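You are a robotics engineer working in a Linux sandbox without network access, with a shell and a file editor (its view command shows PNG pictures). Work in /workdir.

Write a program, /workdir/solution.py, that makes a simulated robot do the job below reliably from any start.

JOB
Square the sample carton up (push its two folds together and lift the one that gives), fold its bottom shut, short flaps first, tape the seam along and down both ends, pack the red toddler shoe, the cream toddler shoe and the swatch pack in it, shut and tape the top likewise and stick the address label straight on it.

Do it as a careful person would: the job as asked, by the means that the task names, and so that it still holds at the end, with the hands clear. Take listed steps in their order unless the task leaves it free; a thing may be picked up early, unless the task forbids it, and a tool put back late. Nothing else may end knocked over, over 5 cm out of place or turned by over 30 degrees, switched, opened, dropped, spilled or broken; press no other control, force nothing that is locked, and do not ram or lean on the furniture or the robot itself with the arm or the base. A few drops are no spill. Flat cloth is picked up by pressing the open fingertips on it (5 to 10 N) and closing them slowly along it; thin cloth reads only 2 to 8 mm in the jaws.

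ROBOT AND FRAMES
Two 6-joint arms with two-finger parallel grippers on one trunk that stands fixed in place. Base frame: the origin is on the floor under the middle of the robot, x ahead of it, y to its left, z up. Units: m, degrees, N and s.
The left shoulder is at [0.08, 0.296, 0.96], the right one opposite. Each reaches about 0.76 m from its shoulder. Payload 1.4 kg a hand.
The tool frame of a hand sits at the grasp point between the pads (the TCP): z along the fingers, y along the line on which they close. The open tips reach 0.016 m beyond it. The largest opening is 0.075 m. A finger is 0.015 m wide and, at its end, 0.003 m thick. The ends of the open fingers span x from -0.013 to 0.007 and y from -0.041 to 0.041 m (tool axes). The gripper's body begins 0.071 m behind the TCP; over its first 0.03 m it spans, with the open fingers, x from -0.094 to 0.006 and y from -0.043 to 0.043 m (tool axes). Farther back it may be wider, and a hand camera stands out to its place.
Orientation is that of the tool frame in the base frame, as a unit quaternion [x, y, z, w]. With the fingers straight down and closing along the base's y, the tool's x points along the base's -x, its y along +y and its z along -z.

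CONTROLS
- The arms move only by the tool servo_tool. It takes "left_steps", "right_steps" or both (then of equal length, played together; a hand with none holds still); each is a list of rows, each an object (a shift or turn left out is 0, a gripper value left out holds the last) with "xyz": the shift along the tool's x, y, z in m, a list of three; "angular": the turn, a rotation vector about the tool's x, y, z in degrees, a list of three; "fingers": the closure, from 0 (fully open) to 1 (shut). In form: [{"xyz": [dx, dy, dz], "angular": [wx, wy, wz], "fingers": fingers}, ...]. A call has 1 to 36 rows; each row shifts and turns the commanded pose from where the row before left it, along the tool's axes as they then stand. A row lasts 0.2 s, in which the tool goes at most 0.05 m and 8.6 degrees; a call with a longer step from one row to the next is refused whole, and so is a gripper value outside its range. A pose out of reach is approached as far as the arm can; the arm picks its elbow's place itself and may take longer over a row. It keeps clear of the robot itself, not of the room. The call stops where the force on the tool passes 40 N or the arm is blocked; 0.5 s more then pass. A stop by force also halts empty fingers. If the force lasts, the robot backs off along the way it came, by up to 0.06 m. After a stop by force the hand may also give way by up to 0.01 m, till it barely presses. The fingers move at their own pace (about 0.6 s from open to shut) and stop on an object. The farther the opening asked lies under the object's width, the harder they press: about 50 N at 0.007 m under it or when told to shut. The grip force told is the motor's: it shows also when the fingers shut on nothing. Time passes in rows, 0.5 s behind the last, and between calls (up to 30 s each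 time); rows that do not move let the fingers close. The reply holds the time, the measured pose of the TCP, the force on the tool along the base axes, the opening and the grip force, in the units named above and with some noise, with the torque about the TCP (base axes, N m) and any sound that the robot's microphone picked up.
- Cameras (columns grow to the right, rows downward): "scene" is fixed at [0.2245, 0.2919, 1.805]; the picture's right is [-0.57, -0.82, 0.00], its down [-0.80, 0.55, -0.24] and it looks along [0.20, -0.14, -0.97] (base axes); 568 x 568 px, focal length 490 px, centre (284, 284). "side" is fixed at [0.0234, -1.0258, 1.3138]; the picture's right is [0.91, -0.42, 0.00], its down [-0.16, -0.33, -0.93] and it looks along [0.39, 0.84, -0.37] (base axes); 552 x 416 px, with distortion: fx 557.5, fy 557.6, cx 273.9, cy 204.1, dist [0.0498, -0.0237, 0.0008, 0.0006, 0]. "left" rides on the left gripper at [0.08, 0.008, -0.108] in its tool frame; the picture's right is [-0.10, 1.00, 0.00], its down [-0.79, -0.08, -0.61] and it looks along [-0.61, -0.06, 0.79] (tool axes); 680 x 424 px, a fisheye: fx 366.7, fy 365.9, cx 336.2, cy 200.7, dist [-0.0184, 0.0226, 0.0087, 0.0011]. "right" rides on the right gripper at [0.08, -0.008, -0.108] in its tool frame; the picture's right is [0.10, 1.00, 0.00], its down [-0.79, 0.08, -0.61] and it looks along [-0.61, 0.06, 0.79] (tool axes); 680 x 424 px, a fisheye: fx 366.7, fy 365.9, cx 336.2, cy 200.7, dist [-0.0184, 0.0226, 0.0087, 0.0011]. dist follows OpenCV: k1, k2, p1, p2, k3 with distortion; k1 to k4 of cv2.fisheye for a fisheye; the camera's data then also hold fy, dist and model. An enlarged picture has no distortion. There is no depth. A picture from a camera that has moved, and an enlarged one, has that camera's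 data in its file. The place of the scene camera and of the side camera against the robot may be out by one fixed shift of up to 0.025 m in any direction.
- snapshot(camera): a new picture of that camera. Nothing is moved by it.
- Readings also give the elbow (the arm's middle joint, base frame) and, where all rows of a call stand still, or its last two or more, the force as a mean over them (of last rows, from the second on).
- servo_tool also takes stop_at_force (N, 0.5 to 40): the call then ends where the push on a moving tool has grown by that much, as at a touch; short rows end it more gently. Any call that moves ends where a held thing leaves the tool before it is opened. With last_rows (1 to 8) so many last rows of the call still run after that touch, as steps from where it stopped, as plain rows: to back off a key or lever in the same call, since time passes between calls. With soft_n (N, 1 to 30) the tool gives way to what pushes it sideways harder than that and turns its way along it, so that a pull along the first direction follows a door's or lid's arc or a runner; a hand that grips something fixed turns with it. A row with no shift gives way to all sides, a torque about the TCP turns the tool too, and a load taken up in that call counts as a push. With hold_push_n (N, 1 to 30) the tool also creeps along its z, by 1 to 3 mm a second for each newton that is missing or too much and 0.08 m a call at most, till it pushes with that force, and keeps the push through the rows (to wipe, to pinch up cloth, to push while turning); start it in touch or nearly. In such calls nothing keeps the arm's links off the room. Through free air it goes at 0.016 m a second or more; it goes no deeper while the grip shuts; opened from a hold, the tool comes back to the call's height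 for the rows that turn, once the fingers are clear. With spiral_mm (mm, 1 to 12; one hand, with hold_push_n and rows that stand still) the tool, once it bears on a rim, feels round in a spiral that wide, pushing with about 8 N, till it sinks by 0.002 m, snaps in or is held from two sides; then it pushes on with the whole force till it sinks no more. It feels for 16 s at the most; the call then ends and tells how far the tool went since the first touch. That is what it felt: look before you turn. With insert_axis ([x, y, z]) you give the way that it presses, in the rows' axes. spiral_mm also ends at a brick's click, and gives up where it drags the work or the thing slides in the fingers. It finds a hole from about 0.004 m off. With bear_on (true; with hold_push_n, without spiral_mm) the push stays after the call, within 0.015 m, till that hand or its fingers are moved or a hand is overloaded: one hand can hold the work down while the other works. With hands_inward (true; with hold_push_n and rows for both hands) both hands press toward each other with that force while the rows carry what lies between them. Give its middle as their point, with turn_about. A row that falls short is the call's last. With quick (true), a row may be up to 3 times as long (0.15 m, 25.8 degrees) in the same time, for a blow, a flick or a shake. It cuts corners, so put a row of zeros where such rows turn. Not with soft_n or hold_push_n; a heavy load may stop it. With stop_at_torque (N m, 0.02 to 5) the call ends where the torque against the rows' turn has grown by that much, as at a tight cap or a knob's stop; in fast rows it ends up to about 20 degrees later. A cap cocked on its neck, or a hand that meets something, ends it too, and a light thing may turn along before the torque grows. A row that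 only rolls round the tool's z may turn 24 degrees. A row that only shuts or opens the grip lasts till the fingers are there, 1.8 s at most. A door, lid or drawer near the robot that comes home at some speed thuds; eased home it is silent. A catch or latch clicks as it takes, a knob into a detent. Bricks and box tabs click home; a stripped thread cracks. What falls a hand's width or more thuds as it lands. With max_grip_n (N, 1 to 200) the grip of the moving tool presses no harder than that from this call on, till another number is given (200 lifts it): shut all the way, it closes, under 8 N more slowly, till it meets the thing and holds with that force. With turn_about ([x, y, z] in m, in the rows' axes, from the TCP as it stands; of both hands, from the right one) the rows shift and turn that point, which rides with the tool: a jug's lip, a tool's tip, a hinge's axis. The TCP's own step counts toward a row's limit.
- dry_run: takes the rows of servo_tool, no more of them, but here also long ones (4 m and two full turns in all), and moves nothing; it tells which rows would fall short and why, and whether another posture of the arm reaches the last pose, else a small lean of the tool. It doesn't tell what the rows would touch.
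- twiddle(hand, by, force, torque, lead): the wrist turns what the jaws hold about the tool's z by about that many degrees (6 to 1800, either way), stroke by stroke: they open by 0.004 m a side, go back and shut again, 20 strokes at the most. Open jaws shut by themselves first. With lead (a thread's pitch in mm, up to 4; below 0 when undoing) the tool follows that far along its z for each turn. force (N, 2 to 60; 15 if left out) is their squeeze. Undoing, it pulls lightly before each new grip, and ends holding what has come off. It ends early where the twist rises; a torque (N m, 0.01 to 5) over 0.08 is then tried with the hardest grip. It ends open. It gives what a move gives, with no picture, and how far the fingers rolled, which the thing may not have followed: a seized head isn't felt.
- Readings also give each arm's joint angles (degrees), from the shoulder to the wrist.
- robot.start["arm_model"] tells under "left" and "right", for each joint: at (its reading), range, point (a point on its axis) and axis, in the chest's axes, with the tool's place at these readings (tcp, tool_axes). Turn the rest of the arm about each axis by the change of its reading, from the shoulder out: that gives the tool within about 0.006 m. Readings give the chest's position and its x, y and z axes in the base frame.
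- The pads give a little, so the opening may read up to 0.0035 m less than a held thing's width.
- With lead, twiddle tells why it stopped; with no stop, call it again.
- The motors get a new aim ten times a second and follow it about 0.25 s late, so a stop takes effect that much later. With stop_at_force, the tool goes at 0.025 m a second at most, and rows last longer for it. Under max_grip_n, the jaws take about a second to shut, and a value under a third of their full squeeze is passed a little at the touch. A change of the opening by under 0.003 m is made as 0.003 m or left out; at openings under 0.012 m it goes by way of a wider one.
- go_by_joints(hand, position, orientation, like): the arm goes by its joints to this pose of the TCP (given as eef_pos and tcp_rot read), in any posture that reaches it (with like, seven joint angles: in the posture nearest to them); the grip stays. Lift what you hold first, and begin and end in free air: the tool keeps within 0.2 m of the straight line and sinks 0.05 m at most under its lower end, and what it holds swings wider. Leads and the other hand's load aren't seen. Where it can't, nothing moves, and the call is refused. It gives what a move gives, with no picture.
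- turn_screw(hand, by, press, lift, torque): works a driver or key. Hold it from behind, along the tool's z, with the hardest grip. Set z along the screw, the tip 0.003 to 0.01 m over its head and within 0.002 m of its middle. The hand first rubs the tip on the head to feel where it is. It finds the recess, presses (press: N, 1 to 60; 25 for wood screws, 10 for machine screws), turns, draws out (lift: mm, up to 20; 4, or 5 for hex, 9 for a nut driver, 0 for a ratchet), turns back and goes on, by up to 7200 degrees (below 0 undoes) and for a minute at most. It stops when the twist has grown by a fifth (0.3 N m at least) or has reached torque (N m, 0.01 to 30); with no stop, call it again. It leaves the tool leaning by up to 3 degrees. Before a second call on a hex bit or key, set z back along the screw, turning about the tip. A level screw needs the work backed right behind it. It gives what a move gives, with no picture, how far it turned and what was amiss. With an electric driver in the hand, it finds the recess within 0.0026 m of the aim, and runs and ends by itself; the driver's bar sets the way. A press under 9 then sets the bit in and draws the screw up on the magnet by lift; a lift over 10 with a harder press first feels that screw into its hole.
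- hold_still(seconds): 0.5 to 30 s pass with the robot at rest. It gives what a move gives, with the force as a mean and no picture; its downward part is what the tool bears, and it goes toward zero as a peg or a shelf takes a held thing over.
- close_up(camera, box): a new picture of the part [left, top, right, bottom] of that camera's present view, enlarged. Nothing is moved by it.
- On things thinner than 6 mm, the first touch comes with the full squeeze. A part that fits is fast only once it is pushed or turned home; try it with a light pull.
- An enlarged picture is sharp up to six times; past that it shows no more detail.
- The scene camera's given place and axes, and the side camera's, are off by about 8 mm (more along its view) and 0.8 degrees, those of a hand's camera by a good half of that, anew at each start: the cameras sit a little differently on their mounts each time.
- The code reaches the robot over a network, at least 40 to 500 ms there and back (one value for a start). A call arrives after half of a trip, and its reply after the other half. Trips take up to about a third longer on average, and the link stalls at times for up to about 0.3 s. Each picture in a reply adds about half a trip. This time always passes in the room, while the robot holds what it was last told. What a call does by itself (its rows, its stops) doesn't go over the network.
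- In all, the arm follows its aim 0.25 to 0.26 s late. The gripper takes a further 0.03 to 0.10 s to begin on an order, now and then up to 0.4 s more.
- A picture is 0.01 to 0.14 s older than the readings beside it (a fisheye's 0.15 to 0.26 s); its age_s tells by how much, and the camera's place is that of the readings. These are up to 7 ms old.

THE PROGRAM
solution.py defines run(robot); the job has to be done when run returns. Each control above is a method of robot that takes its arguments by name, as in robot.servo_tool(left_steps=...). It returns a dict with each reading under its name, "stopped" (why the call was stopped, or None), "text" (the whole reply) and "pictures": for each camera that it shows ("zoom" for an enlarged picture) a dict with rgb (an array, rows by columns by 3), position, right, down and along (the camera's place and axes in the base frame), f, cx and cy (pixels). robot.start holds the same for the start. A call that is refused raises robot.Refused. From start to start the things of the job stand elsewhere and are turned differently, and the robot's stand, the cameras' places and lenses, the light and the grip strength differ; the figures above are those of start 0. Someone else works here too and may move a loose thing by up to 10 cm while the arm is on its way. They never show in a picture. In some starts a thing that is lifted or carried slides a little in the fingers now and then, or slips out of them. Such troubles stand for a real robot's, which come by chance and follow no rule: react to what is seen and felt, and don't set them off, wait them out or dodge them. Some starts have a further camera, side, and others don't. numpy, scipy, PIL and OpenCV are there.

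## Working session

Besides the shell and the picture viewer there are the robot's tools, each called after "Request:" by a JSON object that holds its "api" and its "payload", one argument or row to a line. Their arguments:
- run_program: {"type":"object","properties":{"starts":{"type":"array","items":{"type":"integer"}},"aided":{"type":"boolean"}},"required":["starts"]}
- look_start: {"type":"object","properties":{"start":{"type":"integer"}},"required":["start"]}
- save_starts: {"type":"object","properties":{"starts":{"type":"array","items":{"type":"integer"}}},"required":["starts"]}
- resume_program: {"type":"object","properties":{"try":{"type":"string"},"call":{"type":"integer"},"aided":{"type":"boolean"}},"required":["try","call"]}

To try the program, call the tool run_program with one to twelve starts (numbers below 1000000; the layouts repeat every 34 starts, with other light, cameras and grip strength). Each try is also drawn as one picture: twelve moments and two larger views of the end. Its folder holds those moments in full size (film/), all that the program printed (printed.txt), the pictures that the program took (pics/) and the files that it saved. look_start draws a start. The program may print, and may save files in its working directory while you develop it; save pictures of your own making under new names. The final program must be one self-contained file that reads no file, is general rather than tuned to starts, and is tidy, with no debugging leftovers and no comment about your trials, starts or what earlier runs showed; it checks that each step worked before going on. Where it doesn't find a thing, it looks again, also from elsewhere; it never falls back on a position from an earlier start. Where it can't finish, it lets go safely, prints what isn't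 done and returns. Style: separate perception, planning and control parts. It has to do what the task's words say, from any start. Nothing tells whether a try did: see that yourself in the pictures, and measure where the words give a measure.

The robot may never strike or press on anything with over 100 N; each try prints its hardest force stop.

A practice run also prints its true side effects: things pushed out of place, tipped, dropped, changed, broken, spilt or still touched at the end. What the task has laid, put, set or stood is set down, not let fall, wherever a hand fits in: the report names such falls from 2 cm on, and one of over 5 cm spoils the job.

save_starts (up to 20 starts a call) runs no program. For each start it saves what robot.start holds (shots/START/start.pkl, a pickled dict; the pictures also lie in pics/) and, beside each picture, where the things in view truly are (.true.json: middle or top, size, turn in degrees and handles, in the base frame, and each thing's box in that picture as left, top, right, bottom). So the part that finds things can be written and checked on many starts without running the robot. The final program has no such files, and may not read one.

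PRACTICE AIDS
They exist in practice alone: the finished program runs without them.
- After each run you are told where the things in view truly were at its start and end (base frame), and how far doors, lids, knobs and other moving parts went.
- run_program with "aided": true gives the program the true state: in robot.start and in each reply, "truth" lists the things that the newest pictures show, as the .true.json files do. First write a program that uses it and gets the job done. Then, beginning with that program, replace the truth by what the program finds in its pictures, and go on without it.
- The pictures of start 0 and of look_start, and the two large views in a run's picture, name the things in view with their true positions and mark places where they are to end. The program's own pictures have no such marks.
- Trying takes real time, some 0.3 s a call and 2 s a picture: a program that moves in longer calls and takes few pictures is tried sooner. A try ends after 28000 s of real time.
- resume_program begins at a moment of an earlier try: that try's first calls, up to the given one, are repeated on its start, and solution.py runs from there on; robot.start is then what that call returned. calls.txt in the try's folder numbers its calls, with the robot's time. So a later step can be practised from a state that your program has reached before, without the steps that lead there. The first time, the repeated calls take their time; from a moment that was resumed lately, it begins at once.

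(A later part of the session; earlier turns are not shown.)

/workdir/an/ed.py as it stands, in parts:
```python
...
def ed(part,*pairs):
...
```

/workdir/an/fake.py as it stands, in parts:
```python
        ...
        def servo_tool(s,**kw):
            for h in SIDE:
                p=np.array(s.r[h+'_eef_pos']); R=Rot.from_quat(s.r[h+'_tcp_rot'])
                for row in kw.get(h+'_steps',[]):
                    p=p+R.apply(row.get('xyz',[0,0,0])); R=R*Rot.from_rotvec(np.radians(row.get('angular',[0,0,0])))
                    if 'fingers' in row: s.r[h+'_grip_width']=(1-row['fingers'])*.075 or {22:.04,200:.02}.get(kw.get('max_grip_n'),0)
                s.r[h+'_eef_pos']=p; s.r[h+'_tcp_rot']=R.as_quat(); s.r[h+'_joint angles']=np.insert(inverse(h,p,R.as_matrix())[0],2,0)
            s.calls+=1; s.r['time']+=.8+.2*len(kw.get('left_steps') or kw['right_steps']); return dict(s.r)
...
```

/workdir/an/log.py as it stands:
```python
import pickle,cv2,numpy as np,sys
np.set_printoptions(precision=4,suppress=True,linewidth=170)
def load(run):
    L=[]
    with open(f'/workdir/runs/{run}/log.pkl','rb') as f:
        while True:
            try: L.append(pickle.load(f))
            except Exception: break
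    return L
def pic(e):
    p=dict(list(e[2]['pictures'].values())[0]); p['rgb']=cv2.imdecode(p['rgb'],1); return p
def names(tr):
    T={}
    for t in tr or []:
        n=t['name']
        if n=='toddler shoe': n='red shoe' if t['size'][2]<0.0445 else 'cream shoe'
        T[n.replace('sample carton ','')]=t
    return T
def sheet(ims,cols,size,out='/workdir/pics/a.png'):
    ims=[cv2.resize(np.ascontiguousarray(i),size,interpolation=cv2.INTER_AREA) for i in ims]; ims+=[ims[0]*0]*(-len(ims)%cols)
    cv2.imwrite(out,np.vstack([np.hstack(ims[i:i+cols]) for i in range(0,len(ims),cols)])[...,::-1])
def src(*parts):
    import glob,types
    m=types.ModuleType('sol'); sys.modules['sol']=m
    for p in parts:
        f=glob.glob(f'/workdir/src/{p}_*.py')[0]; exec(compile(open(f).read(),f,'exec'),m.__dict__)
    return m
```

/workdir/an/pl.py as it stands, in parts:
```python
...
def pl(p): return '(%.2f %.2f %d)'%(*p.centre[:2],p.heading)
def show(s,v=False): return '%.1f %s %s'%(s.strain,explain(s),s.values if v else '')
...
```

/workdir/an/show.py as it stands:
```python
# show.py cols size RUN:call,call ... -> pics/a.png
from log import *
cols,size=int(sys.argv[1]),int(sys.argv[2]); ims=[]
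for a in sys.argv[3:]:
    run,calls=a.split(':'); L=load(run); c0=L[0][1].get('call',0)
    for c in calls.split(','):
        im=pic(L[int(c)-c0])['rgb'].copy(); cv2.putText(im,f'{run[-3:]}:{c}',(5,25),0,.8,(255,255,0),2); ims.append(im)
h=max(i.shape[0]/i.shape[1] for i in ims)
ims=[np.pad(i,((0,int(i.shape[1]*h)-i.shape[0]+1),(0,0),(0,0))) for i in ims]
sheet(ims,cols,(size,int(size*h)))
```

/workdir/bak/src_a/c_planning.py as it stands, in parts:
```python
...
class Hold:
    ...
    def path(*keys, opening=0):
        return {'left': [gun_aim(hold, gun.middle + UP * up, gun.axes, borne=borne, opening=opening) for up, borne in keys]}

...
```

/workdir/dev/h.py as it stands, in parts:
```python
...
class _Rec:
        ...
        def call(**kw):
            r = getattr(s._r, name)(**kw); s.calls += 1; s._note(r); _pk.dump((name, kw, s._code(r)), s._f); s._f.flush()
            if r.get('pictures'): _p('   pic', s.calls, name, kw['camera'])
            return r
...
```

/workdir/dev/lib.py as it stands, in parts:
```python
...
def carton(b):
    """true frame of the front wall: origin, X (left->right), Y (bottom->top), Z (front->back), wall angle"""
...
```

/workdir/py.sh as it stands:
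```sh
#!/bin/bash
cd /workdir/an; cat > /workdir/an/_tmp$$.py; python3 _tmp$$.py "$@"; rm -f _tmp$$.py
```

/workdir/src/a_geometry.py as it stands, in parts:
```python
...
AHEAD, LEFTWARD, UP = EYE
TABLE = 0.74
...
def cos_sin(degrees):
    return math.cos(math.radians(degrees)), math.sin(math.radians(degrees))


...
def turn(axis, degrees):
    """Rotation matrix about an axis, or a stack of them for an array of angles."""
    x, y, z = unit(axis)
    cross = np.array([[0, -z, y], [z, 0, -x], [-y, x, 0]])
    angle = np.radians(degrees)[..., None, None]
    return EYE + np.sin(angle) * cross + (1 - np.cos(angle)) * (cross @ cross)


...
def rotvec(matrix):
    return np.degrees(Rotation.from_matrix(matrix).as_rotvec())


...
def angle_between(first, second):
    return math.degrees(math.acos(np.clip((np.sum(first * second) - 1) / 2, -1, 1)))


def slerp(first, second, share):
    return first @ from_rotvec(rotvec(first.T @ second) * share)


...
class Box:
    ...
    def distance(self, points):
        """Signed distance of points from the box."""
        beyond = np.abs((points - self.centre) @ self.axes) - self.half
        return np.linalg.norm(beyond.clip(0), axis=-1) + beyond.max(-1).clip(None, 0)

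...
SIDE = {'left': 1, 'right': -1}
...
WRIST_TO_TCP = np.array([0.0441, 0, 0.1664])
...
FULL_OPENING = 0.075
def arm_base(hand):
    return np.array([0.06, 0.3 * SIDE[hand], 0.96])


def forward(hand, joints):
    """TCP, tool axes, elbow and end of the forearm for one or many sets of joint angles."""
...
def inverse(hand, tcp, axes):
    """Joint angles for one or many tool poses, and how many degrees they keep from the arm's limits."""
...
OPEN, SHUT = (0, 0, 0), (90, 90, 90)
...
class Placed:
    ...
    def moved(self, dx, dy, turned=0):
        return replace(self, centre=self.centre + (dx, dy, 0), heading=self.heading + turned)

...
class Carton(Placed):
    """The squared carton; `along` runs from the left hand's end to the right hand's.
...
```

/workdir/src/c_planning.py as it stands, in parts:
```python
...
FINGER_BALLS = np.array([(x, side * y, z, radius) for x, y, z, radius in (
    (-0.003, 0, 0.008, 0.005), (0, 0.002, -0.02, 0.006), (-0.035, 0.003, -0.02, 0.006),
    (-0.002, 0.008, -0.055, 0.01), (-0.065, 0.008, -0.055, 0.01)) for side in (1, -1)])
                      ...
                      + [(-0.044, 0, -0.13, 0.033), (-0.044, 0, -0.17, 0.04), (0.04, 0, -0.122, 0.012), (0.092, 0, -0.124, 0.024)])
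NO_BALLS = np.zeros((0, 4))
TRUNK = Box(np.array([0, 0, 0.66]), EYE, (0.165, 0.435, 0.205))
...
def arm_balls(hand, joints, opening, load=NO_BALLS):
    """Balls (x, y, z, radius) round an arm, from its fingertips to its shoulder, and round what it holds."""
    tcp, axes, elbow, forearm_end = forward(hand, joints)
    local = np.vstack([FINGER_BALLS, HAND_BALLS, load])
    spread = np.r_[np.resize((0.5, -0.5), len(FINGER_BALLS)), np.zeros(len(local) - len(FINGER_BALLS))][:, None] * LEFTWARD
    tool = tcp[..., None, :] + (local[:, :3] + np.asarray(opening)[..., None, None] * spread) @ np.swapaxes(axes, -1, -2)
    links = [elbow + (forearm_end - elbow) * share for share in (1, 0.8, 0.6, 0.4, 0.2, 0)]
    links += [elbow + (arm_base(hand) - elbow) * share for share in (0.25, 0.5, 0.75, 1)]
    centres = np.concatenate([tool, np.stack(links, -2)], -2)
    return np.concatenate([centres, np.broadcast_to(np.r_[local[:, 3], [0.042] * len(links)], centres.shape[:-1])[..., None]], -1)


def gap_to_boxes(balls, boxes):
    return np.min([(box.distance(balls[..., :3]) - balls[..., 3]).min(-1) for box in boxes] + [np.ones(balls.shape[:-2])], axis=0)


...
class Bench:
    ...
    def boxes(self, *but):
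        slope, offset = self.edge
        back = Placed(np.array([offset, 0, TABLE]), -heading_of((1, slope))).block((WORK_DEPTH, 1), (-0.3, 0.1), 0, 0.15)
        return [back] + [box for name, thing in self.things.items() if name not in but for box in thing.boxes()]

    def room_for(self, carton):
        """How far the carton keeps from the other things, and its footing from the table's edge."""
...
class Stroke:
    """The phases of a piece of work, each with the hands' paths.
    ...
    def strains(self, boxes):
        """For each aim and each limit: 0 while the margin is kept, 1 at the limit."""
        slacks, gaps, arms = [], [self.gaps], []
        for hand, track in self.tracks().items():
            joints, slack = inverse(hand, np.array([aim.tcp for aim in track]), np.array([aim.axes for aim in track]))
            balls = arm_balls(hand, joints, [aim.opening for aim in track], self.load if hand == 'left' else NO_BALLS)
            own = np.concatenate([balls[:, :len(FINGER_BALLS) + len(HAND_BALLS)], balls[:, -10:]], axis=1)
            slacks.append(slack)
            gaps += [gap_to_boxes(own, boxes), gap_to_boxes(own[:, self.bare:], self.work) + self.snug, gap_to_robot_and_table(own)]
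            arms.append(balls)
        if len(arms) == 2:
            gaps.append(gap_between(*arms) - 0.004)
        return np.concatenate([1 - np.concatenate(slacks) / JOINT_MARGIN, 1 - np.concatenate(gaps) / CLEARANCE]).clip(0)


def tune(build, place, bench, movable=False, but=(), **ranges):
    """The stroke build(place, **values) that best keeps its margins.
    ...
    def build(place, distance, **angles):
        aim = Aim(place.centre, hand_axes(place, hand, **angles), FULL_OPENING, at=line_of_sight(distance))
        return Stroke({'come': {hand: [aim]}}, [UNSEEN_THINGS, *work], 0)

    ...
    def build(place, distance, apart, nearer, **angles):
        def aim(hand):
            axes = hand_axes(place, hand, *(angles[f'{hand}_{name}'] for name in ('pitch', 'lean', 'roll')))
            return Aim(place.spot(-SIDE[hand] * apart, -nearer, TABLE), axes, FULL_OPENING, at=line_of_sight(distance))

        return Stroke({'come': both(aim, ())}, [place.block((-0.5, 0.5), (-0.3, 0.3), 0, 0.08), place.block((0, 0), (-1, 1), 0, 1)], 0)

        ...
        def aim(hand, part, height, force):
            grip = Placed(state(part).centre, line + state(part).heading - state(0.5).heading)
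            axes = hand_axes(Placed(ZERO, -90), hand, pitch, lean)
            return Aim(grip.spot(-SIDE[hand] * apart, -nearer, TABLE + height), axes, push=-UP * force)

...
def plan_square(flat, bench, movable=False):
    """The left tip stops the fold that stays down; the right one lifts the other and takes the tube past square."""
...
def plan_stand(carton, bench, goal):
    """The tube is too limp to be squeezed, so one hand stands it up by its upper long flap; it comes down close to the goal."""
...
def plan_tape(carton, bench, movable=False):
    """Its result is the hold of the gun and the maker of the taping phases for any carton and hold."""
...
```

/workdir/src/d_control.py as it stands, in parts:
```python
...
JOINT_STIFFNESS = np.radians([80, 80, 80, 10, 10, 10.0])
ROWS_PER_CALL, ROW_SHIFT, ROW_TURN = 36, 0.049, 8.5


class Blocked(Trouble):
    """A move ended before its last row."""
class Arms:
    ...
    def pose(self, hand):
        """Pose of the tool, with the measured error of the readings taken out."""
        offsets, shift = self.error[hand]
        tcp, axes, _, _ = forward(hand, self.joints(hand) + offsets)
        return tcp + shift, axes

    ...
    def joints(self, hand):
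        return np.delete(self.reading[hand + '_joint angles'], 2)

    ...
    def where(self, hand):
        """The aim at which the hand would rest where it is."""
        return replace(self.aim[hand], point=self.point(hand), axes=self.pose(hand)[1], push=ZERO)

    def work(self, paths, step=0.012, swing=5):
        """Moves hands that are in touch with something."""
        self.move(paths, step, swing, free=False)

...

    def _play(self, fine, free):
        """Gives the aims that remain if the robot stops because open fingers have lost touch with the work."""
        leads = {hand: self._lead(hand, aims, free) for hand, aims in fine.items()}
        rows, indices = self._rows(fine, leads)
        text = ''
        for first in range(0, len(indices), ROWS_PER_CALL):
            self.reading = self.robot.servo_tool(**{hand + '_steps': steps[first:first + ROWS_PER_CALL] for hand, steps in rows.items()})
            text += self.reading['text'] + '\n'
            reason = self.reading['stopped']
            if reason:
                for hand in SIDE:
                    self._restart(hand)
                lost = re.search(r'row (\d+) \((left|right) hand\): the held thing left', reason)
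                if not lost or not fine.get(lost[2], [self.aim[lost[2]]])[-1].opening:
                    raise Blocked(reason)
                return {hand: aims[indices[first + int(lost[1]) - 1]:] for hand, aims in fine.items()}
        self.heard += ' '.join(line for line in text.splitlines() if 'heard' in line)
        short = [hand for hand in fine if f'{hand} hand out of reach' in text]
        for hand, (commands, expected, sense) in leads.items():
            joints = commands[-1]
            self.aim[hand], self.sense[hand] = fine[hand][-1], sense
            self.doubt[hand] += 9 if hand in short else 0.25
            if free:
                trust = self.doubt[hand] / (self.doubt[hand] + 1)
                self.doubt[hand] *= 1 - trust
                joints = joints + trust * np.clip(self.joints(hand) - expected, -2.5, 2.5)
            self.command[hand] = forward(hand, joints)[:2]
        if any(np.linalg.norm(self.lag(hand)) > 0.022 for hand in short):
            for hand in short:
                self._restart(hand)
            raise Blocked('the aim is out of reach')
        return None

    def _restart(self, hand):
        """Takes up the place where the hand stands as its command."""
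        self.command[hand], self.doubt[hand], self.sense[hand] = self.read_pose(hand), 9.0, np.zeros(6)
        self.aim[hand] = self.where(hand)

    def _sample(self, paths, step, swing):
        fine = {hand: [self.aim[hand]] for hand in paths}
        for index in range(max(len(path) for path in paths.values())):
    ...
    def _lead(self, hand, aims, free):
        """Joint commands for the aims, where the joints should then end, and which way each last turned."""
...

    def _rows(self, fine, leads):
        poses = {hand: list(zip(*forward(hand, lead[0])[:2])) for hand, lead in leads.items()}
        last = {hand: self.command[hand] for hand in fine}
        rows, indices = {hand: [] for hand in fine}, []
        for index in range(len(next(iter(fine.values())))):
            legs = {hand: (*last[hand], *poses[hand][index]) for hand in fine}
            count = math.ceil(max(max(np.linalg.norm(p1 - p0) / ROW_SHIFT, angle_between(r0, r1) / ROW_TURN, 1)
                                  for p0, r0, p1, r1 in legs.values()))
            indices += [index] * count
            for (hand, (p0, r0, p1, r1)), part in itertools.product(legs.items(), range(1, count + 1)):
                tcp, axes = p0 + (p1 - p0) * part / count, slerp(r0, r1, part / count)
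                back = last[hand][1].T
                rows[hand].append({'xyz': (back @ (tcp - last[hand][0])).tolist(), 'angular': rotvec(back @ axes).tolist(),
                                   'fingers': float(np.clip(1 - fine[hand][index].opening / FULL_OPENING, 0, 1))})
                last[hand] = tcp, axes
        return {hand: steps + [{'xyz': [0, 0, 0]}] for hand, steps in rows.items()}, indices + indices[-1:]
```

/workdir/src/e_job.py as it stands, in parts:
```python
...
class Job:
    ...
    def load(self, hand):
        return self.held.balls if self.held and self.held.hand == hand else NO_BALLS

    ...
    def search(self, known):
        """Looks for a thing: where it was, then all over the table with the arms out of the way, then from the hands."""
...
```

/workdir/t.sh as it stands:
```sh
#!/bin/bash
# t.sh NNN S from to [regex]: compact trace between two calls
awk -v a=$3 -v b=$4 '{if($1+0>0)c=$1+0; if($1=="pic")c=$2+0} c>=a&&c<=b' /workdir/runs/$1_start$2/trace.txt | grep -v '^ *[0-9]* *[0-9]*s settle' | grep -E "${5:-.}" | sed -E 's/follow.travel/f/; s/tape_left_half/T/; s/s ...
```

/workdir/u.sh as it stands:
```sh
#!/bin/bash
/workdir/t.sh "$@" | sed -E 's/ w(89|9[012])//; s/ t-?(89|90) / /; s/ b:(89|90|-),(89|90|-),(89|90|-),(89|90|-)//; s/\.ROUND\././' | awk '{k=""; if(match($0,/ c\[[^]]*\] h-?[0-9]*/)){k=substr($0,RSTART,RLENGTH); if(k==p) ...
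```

```bash
cd /workdir && cat an/ed.py && ./py.sh <<'E'
from ed import ed
ed('d',("    def _play(self, fine, free):","    def _restart(self, hand):"),'''    def _play(self, fine, free):
        """Gives the aims that remain if the robot stops because open fingers have lost touch with the work."""
        leads = {hand: self._lead(hand, aims, free) for hand, aims in fine.items()}
        poses = {hand: list(zip(*forward(hand, lead[0])[:2], [aim.opening for aim in fine[hand]])) for hand, lead in leads.items()}
        goals = [dict(zip(poses, together)) for together in zip(*poses.values())]
        done = 0
        while done <= len(goals):
            rows = list(itertools.islice(self._rows(goals + goals[-1:], done), ROWS_PER_CALL))
            played, lost = self._send([row for _, row in rows])
            done = rows[played - 1][0]
            if lost and not fine.get(lost, [self.aim[lost]])[-1].opening:
                raise Blocked('what the fingers held has left them')
            if lost:
                return {hand: aims[min(done, len(aims) - 1):] for hand, aims in fine.items()}
        for hand, (commands, expected, sense) in leads.items():
            self.aim[hand], self.sense[hand] = fine[hand][-1], sense
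            self.doubt[hand] += 0.25
            if free and np.allclose(self.command[hand][0], poses[hand][-1][0]):
                trust = self.doubt[hand] / (self.doubt[hand] + 1)
                self.doubt[hand] *= 1 - trust
                self.command[hand] = forward(hand, commands[-1] + trust * np.clip(self.joints(hand) - expected, -2.5, 2.5))[:2]
        return None

    def _rows(self, goals, first):
        """Poses no more than a row apart, each with the number of goals that are reached by then."""
        last = dict(self.command)
        for index in range(first, len(goals)):
            legs = {hand: (*last[hand][:2], *pose) for hand, pose in goals[index].items()}
            count = math.ceil(max(max(np.linalg.norm(p1 - p0) / ROW_SHIFT, angle_between(r0, r1) / ROW_TURN, 1)
                                  for p0, r0, p1, r1, _ in legs.values()))
            for share in np.arange(1, count + 1) / count:
                yield index + int(share), {hand: (p0 + (p1 - p0) * share, slerp(r0, r1, share), opening)
                                           for hand, (p0, r0, p1, r1, opening) in legs.items()}
            last = goals[index]

    def _send(self, rows):
        """One call. Tells how many rows were played, for a row that falls short is the last, and which hand lost its hold."""
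        before, steps = [self.command] + rows, {hand + '_steps': [] for hand in rows[0]}
        for last, row in zip(before, rows):
            for hand, (tcp, axes, opening) in row.items():
                back = last[hand][1].T
                steps[hand + '_steps'].append({'xyz': (back @ (tcp - last[hand][0])).tolist(), 'angular': rotvec(back @ axes).tolist(),
                                               'fingers': float(np.clip(1 - opening / FULL_OPENING, 0, 1))})
        self.reading = self.robot.servo_tool(**steps)
        text, reason = self.reading['text'], self.reading['stopped']
        self.heard += ' '.join(line for line in text.splitlines() if 'heard' in line)
        if reason:
            for hand in SIDE:
                self._restart(hand)
            lost = re.search(r'row (\\d+) \\((left|right) hand\\): the held thing left', reason)
            if not lost:
                raise Blocked(reason)
            return int(lost[1]), lost[2]
        short = re.findall(r'(left|right) hand out of reach.*?row (\\d+).*?short by ([\\d.]+) m', text)
        played = min([int(row) for _, row, _ in short] + [len(rows)])
        self.command = {**self.command, **{hand: pose[:2] for hand, pose in rows[played - 1].items()}}
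        for hand, _, lack in short:
            (p0, r0), (p1, r1) = before[played - 1][hand][:2], self.command[hand]
            back = min((float(lack) + 1e-4) / (np.linalg.norm(p1 - p0) + 1e-4), 1)
            self.command[hand], self.doubt[hand] = (p1 + (p0 - p1) * back, slerp(r1, r0, back)), 9.0
        if any(float(lack) > SLIGHT_LACK for _, _, lack in short):
            self.aim = {hand: self.where(hand) for hand in SIDE}
            raise Blocked('the aim is out of reach')
        return played, None

    def _restart(self, hand):''',
"ROWS_PER_CALL, ROW_SHIFT, ROW_TURN = 36, 0.049, 8.5","ROWS_PER_CALL, ROW_SHIFT, ROW_TURN = 36, 0.049, 8.5\nSLIGHT_LACK = 0.022")
s=open('../src/d_control.py').read(); i=s.index("\n    def _rows(self, fine, leads):"); open('../src/d_control.py','w').write(s[:i])
E
sed -n '/def _send/,/def _sample/p' src/d_control.py | tail -12
```

```text
import glob
def ed(part,*pairs):
    f=glob.glob(f'/workdir/src/{part}_*.py')[0] if len(part)==1 else '/workdir/'+part; s=open(f).read()
    for a,b in zip(pairs[::2],pairs[1::2]):
        if isinstance(a,tuple):
            assert s.count(a[0])==1,(s.count(a[0]),a[0]); i=s.index(a[0]); j=s.index(a[1],i+1) if a[1] else len(s); s=s[:i]+b+s[j:]
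        else:
            assert s.count(a)==1,(s.count(a),a); s=s.replace(a,b)
    open(f,'w').write(s)
            self.command[hand], self.doubt[hand] = (p1 + (p0 - p1) * back, slerp(r1, r0, back)), 9.0
        if any(float(lack) > SLIGHT_LACK for _, _, lack in short):
            self.aim = {hand: self.where(hand) for hand in SIDE}
            raise Blocked('the aim is out of reach')
        return played, None

    def _restart(self, hand):    def _restart(self, hand):
        """Takes up the place where the hand stands as its command."""
        self.command[hand], self.doubt[hand], self.sense[hand] = self.read_pose(hand), 9.0, np.zeros(6)
        self.aim[hand] = self.where(hand)

    def _sample(self, paths, step, swing):
```

```bash
cd /workdir && ./py.sh <<'E'
from ed import ed
ed('d',"    def _restart(self, hand):    def _restart(self, hand):","    def _restart(self, hand):",
"            done = rows[played - 1][0]\n","            done = (math.floor if played == ROWS_PER_CALL else math.ceil)(rows[played - 1][0])\n",
"yield index + int(share), {hand: (p0 + (p1 - p0) * share, slerp(r0, r1, share), opening)\n                                           for","yield index + share, {hand: (p0 + (p1 - p0) * share, slerp(r0, r1, share), opening)\n                                      for",
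"aims[min(done, len(aims) - 1):]","aims[min(done, len(aims)) - 1:]")
ed('c',("    links = [elbow + (forearm_end - elbow) * share for share in (1, 0.8","\n\ndef gap_to_boxes"),
'''    wrist, swing = tcp - axes @ WRIST_TO_TCP, turn(UP, -SIDE[hand] * np.asarray(joints)[..., 0])[..., 1]
    links = [wrist + np.cross(wrist - forearm_end, swing) * 0.73]
    links += [elbow + (forearm_end - elbow) * share + np.cross(forearm_end - elbow, swing) * bulge
              for share, bulge in ((1, 0), (0.8, 0.03), (0.6, 0.06), (0.4, 0.07), (0.19, 0.11), (0, 0))]
    links += [elbow + (arm_base(hand) - elbow) * share for share in (0.25, 0.5, 0.75, 1)]
    centres = np.concatenate([tool, np.stack(links, -2)], -2)
    return np.concatenate([centres, np.broadcast_to(np.r_[local[:, 3], LINK_RADII], centres.shape[:-1])[..., None]], -1)
''',
"NO_BALLS = np.zeros((0, 4))","LINK_RADII = (0.038, 0.048, 0.042, 0.04, 0.044, 0.075, 0.05, 0.05, 0.045, 0.042, 0.042)\nNO_BALLS = np.zeros((0, 4))",
"balls[:, -10:]], axis=1)","balls[:, -len(LINK_RADII):]], axis=1)")
E
cat an/q2.py; cat an/fake.py | head -60
```

```text
from pl import *
def one(n):
    flat,bench=layout(n); out=[]; t0=time.time()
    def move(c,g,f):
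        for i in range(5):
            if abs(g.heading-c.heading)<4 and np.linalg.norm((g.centre-c.centre)[:2])<.008: break
            s=f(c,bench,g); c=s.result
            if not s.sound: out.append('  [mv %s]'%show(s))
        if i>1 and i!=3: out.append('x%d'%i)
        return replace(c,heading=wrap(c.heading+80,180)-80) if f is plan_shift else c
    def prep(tag,f,c,*a):
        s=f(c,bench,*a)
        if not s.sound:
            m=best_place(lambda c,b,movable:f(c,b,*a,movable=movable),c,bench)
            if m.strain<s.strain-.15:
                out.append('%s %.1f>%s'%(tag,s.strain,pl(m.place))); s=f(move(c,m.place,plan_drag if tag=='sq' else plan_shift),bench,*a)
        if not s.sound: out.append('!%s %s'%(tag,show(s)))
        if tag=='lab': out.append('sk %d %d'%(s.values['flip'],s.values['skew']))
        return s
    c=prep('sq',plan_square,flat).result
    st=plan_tape(Carton(np.array([.40,bench.things['gun'].centre[1]-.25,0]),-85,SHUT),bench,True).place
    s=plan_stand(c,bench,st); c=s.result
    if not s.sound: out.append('!stand '+show(s))
    b=plan_bend(c,bench); c=b.result
    if not b.sound: out.append('!bend '+show(b))
    if os.environ.get('ST'): return '%2d %s %s %d %d %d '%(n,pl(c),s.values['hand'][0],s.values['first'],s.values['last'],s.values['lean'])+' | '.join(o for o in out if o[0]=='!')
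    c=prep('sh',plan_short_flaps,c,150).result; c=prep('lo',plan_long_flaps,c).result; c=replace(prep('tape0',plan_tape,c).place,upper=SHUT)
    c=move(c,c.moved(0,0,180),plan_shift)
    c=prep('tip1',plan_tip,c,st).result;c=prep('tip2',plan_tip,c,st).result
    for k,sp in (('swatch pack',(.081,0)),('red shoe',(.041,.034)),('cream shoe',(.041,-.031))):
        c=prep(k[:3],plan_pack,c,k,sp).place; del bench.things[k]
        if k[0]=='s': c=move(c,c.moved(0,0,180),plan_shift)
    c=prep('sh',plan_short_flaps,c,108).result; c=prep('str',plan_straddle,c).result; c=prep('lo',plan_long_flaps,c).result; c=replace(prep('tape1',plan_tape,c).place,upper=SHUT)
    c=move(c,c.moved(0,0,180),plan_shift); prep('lab',plan_label,c)
    return '%2d %2ds '%(n,time.time()-t0)+' | '.join(out)
pmap(one,[int(a) for a in sys.argv[1:]] or range(34))
"""dry check of the job with an ideal robot and ideal sight"""
from pl import *
import pl as PL
m=src('a','b','c','d','e'); from scipy.spatial.transform import Rotation as Rot
def one(n):
    flat,bench=layout(n); cv=lambda o:getattr(m,type(o).__name__)(o.centre,o.heading); out=[]
    class Fake:
        class Refused(Exception): pass
        def __init__(s): s.start=pickle.load(open(f'/workdir/shots/{n}/start.pkl','rb')); s.r=dict(s.start,text='heard rip',stopped=None); s.calls=0
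        def servo_tool(s,**kw):
            for h in SIDE:
                p=np.array(s.r[h+'_eef_pos']); R=Rot.from_quat(s.r[h+'_tcp_rot'])
                for row in kw.get(h+'_steps',[]):
                    p=p+R.apply(row.get('xyz',[0,0,0])); R=R*Rot.from_rotvec(np.radians(row.get('angular',[0,0,0])))
                    if 'fingers' in row: s.r[h+'_grip_width']=(1-row['fingers'])*.075 or {22:.04,200:.02}.get(kw.get('max_grip_n'),0)
                s.r[h+'_eef_pos']=p; s.r[h+'_tcp_rot']=R.as_quat(); s.r[h+'_joint angles']=np.insert(inverse(h,p,R.as_matrix())[0],2,0)
            s.calls+=1; s.r['time']+=.8+.2*len(kw.get('left_steps') or kw['right_steps']); return dict(s.r)
        def hold_still(s,seconds): s.r['time']+=seconds; return dict(s.r)
    r=Fake(); m.JOINT_FRICTION=m.JOINT_FRICTION*0; m.JOINT_STIFFNESS=m.JOINT_STIFFNESS*0+1e3; j=m.Job(r)
    def sc(e,*a): j.carton=e
    j.see_carton=sc; j.see_thing=lambda n,*a:j.bench.things[n]; j.look=lambda *a:None; m.find_label_over_carton=lambda l,e:e; j.hand_view=lambda h:None; m.is_background=lambda v:False; m.taped=lambda *a:[True]*12; j.holds=lambda *a:True
    fr=M.find_route
    def fr2(*a):
        w=fr(*a)
        if w[1]>.003: out.append('[route %s %d]'%(a[0][0],w[1]*1000))
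        return w
    m.find_route=fr2
    j.stand_aside(swing=70)
    for a in m.SIGHTS: j.come(m.plan_sight(cv(flat),j.bench,*a).phases['come'])
    j.stand_aside(swing=95); j.carton=cv(flat); j.bench=m.Bench(bench.edge,{k:cv(v) for k,v in bench.things.items()}); t0=time.time()
    for i,(name,step) in list(enumerate(j.steps()))[1:]:
        out.append('%d:%d'%(i,r.r['time']))
        try: step()
        except m.Trouble as e: out.append('TROUBLE %s'%e); break
    return '%d cpu %d calls %d '%(n,time.time()-t0,r.calls)+' '.join(out)
pmap(one,[int(a) for a in sys.argv[1:]] or range(34))
```

```bash
cd /workdir && cat > an/ck.py <<'E'
from pl import *
import pickle
class _Any:
    def __init__(s,*a,**k): pass
def ck(run,call):
    class U(pickle.Unpickler):
        def persistent_load(s,i): return None if i=='robot' else getattr(M,i,None) or type(i,(_Any,),{})
    return U(open(f'/workdir/runs/{run}/ck{call}.pkl','rb')).load()[1]
BN=['tip']*2+['fing']*8+['palm']*6+['wr1','wr2','stalk','cam']+['motor','fend','f8','f6','f4','bulge','elb','u1','u2','u3','u4']
def nearest(b,boxes):
    d=np.min([x.distance(b[:,:3])-b[:,3] for x in boxes],0); o={}
    for n,v in zip(BN,d): o[n]=min(o.get(n,999),round(v*1000))
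    return {k:v for k,v in o.items() if v<25}
E
./py.sh <<'E'
from ck import *
for run,c in (('051_start69',50),('051_start68',50)):
    try: j=ck(run,c)
    except Exception as e: print(e,[f for f in os.listdir('../runs/'+run) if f[:2]=='ck']); continue
    g=j.bench.things['gun']; st=plan_tape(Carton(np.array([.4,g.centre[1]-.25,TABLE]),-85,SHUT),j.bench,movable=True).place
    s=plan_stand(j.carton,j.bench,st); print(pl(j.carton),pl(st),show(s,1))
    for n in ('come','grasp'):
        for h,p in s.phases[n].items():
            for a in p:
                q=inverse(h,a.tcp,a.axes)[0]; print(n,h,a.tcp,q.round(),nearest(arm_balls(h,q,a.opening),j.carton.boxes()))
E
./u.sh 051 68 49 62
```

```text
(0.44 -0.19 -109) (0.39 -0.14 -95) 0.0  {'first': 78.0, 'last': 2.0, 'lean': 46.0, 'along': 0.016, 'pull': 0.45, 'goal_x': -0.021, 'goal_y': 0.014, 'goal_turn': 11.0, 'hand': 'left'}
come left [ 0.3101 -0.0738  0.9244] [ 59.  23. 151. -76.  82. -82.] {}
come left [ 0.318  -0.0919  0.9215] [ 59.  26. 146. -74.  83. -82.] {'tip': 19}
grasp left [ 0.3357 -0.1328  0.915 ] [ 60.  32. 135. -69.  84. -82.] {'tip': 17, 'fing': 16, 'cam': 18}
[Errno 2] No such file or directory: '/workdir/runs/051_start68/ck50.pkl' ['ck32.pkl', 'ck203.pkl', 'ck212.pkl', 'ck363.pkl', 'ck290.pkl', 'ck51.pkl', 'ck329.pkl', 'ck0.pkl', 'ck399.pkl', 'ck81.pkl', 'ck221.pkl', 'ck90.pkl', 'ck417.pkl', 'ck64.pkl', 'ck527.pkl', 'ck390.pkl']
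49 square.OVERBEND r[2 -4 8]f1 c[511 4 826] h-85 t0 w105 
50 square.OVERBEND.GO r[0 -1 1] c[512 -11 828] h-85 t0 w94 
 pic 51 
 SEE carton 0.7s [511 -17] -86.0 err [-1 -5] -0.7 shear 3 
=== 2 stand it bottom up (call 51, real 146s)
53 f.come r[3 5 6] c[512 -12 828] h-85 t0 w93 
54 come.stand_up r[0 -1 -2] t0 w93 
56 stand_up.GRASP r[-1 -1 -3] t0 w93 
58 stand_up.HOOK r[2 0 8] c[525 -11 837] h-87 t-4 
 59 grip right 0.000 -> 0.0031 ('address label', True, 'in tool', '[291 119 -113]', 'at', '[504 -318 815]', -84.0, 0)
60 stand_up.SWING r[-1 2 1] c[406 -84 883] h-97 t-86 w88 
 61 grip right 0.030 -> 0.0300 ('address label', True, 'in tool', '[283 -39 11]', 'at', '[504 -318 815]', -84.0, 0)
62 stand_up.SET r[2 0 0] c[405 -88 876] h-98 w88 
```

```bash
cd /workdir && ./py.sh <<'E'
from ed import ed
ed('c',"def build(carton, hand, first, last, lean, along, pull, goal_x","def build(carton, hand, first, last, lean, along, room, pull, goal_x",
"""        phases = {'come': [aim(0, 0, 0.05, back) for back in (0.065, 0.045)],
                  'grasp': [aim(0, 0, 0.05)],
""","""        phases = {'come': [aim(0, up, 0.06, 0.02 + (0.015 + room) / cos_sin(lean)[0]) for up in (0.04, 0)],
                  'grasp': [aim(0, 0, 0.06)],
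""",
"""        return Stroke({name: {hand: path} for name, path in phases.items()}, result=after,
                      gaps=[*bench.room_for(after), gap_to_boxes(far_corners, bench.boxes()) + 0.03])
""","""        body = gap_to_boxes(balls_at(hand, phases['grasp'])[:, len(FINGER_BALLS):], carton.boxes())
        return Stroke({name: {hand: path} for name, path in phases.items()}, result=after,
                      gaps=[*bench.room_for(after), gap_to_boxes(far_corners, bench.boxes()) + 0.03, *body - 0.008, room - 0.02])
""",
"along=(0, 0.01, 0.05), pull=(0.2, 0.45, 0.9, 0.5), goal_x=(-0.08, 0, 0.08, 2), goal_y=(-0.08, 0, 0.08, 2),\n                         goal_turn","along=(0, 0.01, 0.05), room=(0.015, 0.04, 0.04), pull=(0.2, 0.45, 0.9, 0.5), goal_x=(-0.08, 0, 0.08, 2),\n                         goal_y=(-0.08, 0, 0.08, 2), goal_turn",
"def gap_to_boxes(balls, boxes):",'''def balls_at(hand, aims):
    joints, _ = inverse(hand, np.array([aim.tcp for aim in aims]), np.array([aim.axes for aim in aims]))
    return arm_balls(hand, joints, [aim.opening for aim in aims])


def gap_to_boxes(balls, boxes):''',
("        rest = Stroke(phases, result=replace(carton, upper=(88, 48, 48)))","\n    return tune(build, carton, bench, movable, last=(54"),
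"""        bodies = np.array([balls_at(hand, path[-1:])[0, len(FINGER_BALLS):] for hand, path in phases['work'].items()])
        return Stroke(phases, gaps=gap_to_boxes(bodies, carton.boxes()) + 0.008, result=replace(carton, upper=(88, 48, 48)))
""")
E
cd an; time ST=1 python3 q2.py
```

```text
 0 (0.41 -0.07 -80) l 78 1 46 
 1 (0.37 -0.12 -83) l 78 2 46 
 2 (0.40 -0.10 -82) l 78 3 46 
 3 (0.37 -0.12 -83) l 78 2 46 
 4 (0.48 -0.05 -71) l 77 7 46 
 5 (0.40 -0.10 -81) l 78 3 46 
 6 (0.38 -0.11 -82) l 77 2 46 
 7 (0.42 -0.06 -80) l 78 2 46 
 8 (0.40 -0.08 -80) l 78 2 45 
 9 (0.38 -0.11 -83) l 78 2 46 
10 (0.37 -0.13 -84) l 78 2 46 
11 (0.40 -0.09 -81) l 78 3 46 
12 (0.39 -0.09 -81) l 78 2 46 
13 (0.40 -0.08 -80) l 78 2 46 
14 (0.40 -0.10 -80) l 78 3 46 
15 (0.38 -0.10 -82) l 78 2 46 
16 (0.39 -0.10 -82) l 77 2 46 
17 (0.39 -0.10 -82) l 78 2 46 
18 (0.38 -0.11 -82) l 78 2 46 
19 (0.40 -0.08 -78) l 77 2 43 
20 (0.39 -0.13 -97) r 71 0 43 
21 (0.42 -0.05 -101) r 77 3 35 
22 (0.38 -0.11 -83) l 78 2 46 
23 (0.40 -0.10 -82) l 78 3 46 
24 (0.42 -0.05 -80) l 78 1 46 
25 (0.37 -0.13 -85) l 70 2 46 
26 (0.38 -0.11 -83) l 78 2 46 
27 (0.40 -0.08 -80) l 78 2 46 
28 (0.41 -0.07 -80) l 78 1 46 
29 (0.39 -0.09 -81) l 78 2 46 
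30 (0.40 -0.08 -81) l 78 2 46 
31 (0.39 -0.10 -82) l 78 2 46 
32 (0.39 -0.10 -81) l 78 2 46 
33 (0.39 -0.10 -82) l 78 2 46 
real	1m3.720s
user	2m0.964s
sys	0m2.379s
```

```bash
cd /workdir && for s in 70 71 72 73 83; do echo "-- $s"; ./u.sh 051 $s 1 200 | sed -n '/=== 2/,/=== 3/p' | grep -v -e pic -e grip -e GO -e === | cut -c1-100; done; ./u.sh 051 70 28 75
```

```text
-- 70
-- 71
66 f.come r[-1 2 3] c[429 -113 828] h-113 t0 w93 
67 come.stand_up r[-1 -2 0] t0 w93 
68 stand_up.GRASP r[-1 -2 -1] t0 w93 
71 stand_up.HOOK r[1 1 2] c[439 -118 841] h-114 t-6 
73 stand_up.SWING r[0 2 -4] c[388 -133 882] h-97 t-87 
75 stand_up.SET r[2 2 -1] c[389 -136 876] h-97 
 SEE carton 0.5s [395 -131] -98.5 err [6 4] -0.5 shear -0 
-- 72
51 f.come r[0 -1 -2] c[521 -57 828] h-81 t0 w93 
52 come.stand_up r[-3 -2 -5] t0 w93 
55 stand_up.GRASP r[-3 -2 -7] t0 w93 
58 stand_up.HOOK r[0 -1 0] c[533 -55 842] h-82 t-6 
60 stand_up.SWING r[-1 0 -6] c[461 -54 884] h-107 t-85 
62 stand_up.SET r[2 -1 -8] c[462 -56 876] h-106 w88 
 SEE carton 0.5s [477 -56] -106.3 err [13 0] 0.5 shear -2 
-- 73
51 f.come l[0 -1 -1] c[485 -103 828] h-93 t0 w96 
52 come.stand_up l[0 1 2] c[485 -107 828] h-92 t0 w93 
53 stand_up.GRASP l[1 0 0] t0 w93 
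54 stand_up.HOOK l[2 0 10] c[498 -108 837] h-94 t-4 
56 stand_up.SWING l[12 3 -1] c[365 -101 880] h-85 t-87 
58 stand_up.SET l[5 2 -2] c[374 -98 876] h-92 
 SEE carton 3.8s NONE 
61 f.aside l[2 0 0] r[-1 -2 -4] c[385 -91 876] h-98 
 SEE carton 0.5s [395 -96] -98.3 err [10 -5] -0.0 shear -1 
-- 83
68 f.come l[-2 -2 1] c[403 -124 828] h-69 t0 w93 
69 come.stand_up l[-1 2 -4] t0 w93 
71 stand_up.GRASP l[-1 3 -2] t0 w93 
73 stand_up.HOOK l[0 1 9] c[413 -120 837] h-70 t-4 
75 stand_up.SWING l[25 13 -7] c[345 -117 895] h-89 t-87 b:0,0,0,-2 
77 stand_up.SET l[8 4 -5] c[362 -100 876] h-104 
 SEE carton 0.9s NONE 
80 f.aside l[2 1 -3] r[1 -1 -3] c[361 -99 876] h-104 
 SEE carton 0.4s [357 -100] -104.9 err [-4 -1] -0.0 shear 1 
28 f.aside l[-1 3 4] r[0 -3 4] 
 pic 29 
 SEE carton 0.1s [444 -188] -89.4 
 CAL 0.90 [3 7 -8] {'left': (array([-0.2, 0.1, 0.6, -0.1, -2. , 1.8]), '[-3 -1 0]'), 'right': (array([ 0. , -0.3, 0.9, 1.5, 0
 pic 30  scene
 pic 31 
 pic 32 
 SEE gun [504 134] 8.3 err [-7 -6] 0.3 
 SEE label [396 -448] 167.2 err [-9 -10] 0.2 
 SEE red shoe [445 260] 1.8 err [-3 -5] 2.8 
 SEE cream shoe [410 399] 126.8 err [-3 -6] 3.8 
 SEE swatch pack [645 278] 31.3 err [-5 -6] -0.7 
=== 1 square the carton up (call 32, real 64s)
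34 f.come l[3 7 -3] r[5 -2 3] c[452 -157 747] h-89 t0 w2 
35 come.drag l[-2 -3 2] r[-2 1 0] t0 w2 
38 drag.PRESS l[-2 1 -4]f3 r[-1 1 -1]f3 c[452 -158 748] h-89 t0 w2 
39 drag l[-7 2 0]f3 r[6 -1 -3]f3 c[451 -156 747] h-88 t0 w2 
40 drag l[-7 3 0]f3 r[11 -2 -3]f3 c[448 -153 747] h-82 t0 w2 
41 drag l[-5 2 0]f3 r[14 -1 -3]f3 c[447 -150 747] h-76 t0 w2 
42 drag l[-7 3 0]f3 r[21 1 -3]f3 c[447 -149 747] h-74 t0 w2 
43 drag l[-12 1 -1]f3 r[29 2 -3]f3 c[446 -146 747] h-72 t0 w2 
44 drag l[-14 0 -1]f3 r[31 5 -3]f3 c[446 -144 747] h-71 t0 w2 
45 drag l[-15 -2 -1]f3 r[31 6 -3]f3 t0 w2 
46 drag l[-15 -3 0]f3 r[29 6 -3]f3 t0 w2 
47 drag l[-16 -3 0]f3 r[28 6 -3]f3 t0 w2 
48 drag l[0 -4 1] r[1 3 3] t0 w2 
49 f.aside l[3 4 2] r[1 0 -1] 
 pic 50 
 SEE carton 0.1s [438 -150] -72.4 
51 f.come l[-4 -1 -2] r[4 2 4] t0 w2 
52 come.drag l[-2 -2 1] r[-4 -1 -5] t0 w2 
55 drag.PRESS l[-1 -1 -1]f3 r[-5 -2 -3]f3 t0 w2 
56 drag l[-2 0 0]f3 r[1 -2 -3]f3 t0 w2 
57 drag l[-6 0 0]f3 r[5 -1 -4]f3 t0 w2 
58 drag l[-11 1 0]f3 r[14 -2 -3]f3 t0 w2 
59 drag l[-17 1 0]f3 r[25 -1 -3]f3 t0 w2 
60 drag l[-20 1 0]f3 r[35 -2 -3]f3 t0 w2 
61 drag l[-20 1 -1]f3 r[37 -2 -2]f3 t0 w2 
62 drag l[-20 0 0]f3 r[34 -1 -3]f3 c[446 -143 747] h-71 t0 w2 
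63 drag l[-20 0 0]f3 r[33 -1 -3]f3 c[445 -143 747] h-71 t0 w2 
64 drag l[-20 0 0]f3 r[31 -1 -4]f3 t0 w2 
65 drag l[-2 -6 8] r[-2 -2 3] t0 w2 
66 f.aside l[7 2 3] r[0 -1 2] 
 pic 67 
 SEE carton 0.1s [437 -149] -71.7 
68 f.come l[-4 0 -1] r[4 -2 2] t0 w2 
69 come.drag l[0 -1 -2] r[-5 1 -1] t0 w2 
72 drag.PRESS l[0 0 0]f3 r[-1 -1 -3]f3 c[446 -143 747] h-71 t0 w2 
73 drag l[-2 0 0]f3 r[3 1 -4]f3 c[445 -143 747] h-71 t0 w2 
74 drag l[-6 1 0]f3 r[11 -1 -3]f3 t0 w2 
75 drag l[-10 1 0]f3 r[21 0 -3]f3 t0 w2 
```

```bash
cd /workdir && python3 an/show.py 3 430 051_start70:30,29,67; ./py.sh <<'E'
from ck import *
j=ck('051_start70',32); print(j.bench.edge, j.bench.room_for(j.carton))
s=plan_square(j.carton,j.bench); print(show(s,1))
for h in (-89,-115,-62):
    b=plan_square(j.carton.moved(0,0,h-j.carton.heading),j.bench,movable=True); print(pl(b.place),round(b.cost,2),show(b,1),j.bench.room_for(b.place))
E
grep -n -e '===' -e '!!' runs/051_start70/trace.txt | cut -c1-130
```

```text
(np.float64(0.050000000000000065), np.float64(0.2839999999999998)) [np.float64(0.10802246743718702), np.float64(0.0193808070328639)]
1.0 r:label@touch 1.0 {'pitch': 5.0, 'lean': 24.0, 'across': 0.025, 'slide': 0.12}
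(0.46 -0.14 -83) 0.0 0.0  {'pitch': 10.0, 'lean': 24.0, 'across': 0.0, 'slide': 0.12} [np.float64(0.09708700966282968), np.float64(0.023360620188307486)]
(0.46 -0.14 -98) 0.03 0.1  {'pitch': 9.0, 'lean': 24.0, 'across': -0.001, 'slide': 0.12} [np.float64(0.11003431784594742), np.float64(0.013749985301225332)]
(0.45 -0.15 -60) 0.0 0.0  {'pitch': 10.0, 'lean': 24.0, 'across': -0.0, 'slide': 0.12} [np.float64(0.01867352574295722), np.float64(0.013968792666004532)]
1:=== 0 find the things (call 0, real 0s)
41:=== 1 square the carton up (call 32, real 64s)
168:!! Trying again: the carton does not go where it is needed.
298:!! Trying again: the carton does not go where it is needed.
428:!! Trying again: the carton does not go where it is needed.
558:!! Trying again: the carton does not go where it is needed.
582:=== 2 stand it bottom up (call 536, real 1175s)
584:!! Trying again: stopped in row 22 (left hand): the arm was blocked (arm near the other arm); the commanded pose is now the me
603:=== 3 fold the short bottom flaps (call 554, real 1225s)
632:=== 4 fold the long bottom flaps (call 579, real 1298s)
643:=== 5 tape the bottom (call 588, real 1330s)
735:!! Trying again: the roller has left the carton.
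764:!! Trying again: the roller has left the carton.
796:!! Trying again: the roller has left the carton.
800:!! FAILED 5 tape the bottom Blocked('stopped in row 32 (left hand): the held thing left the tool; the commanded pose is now th
```

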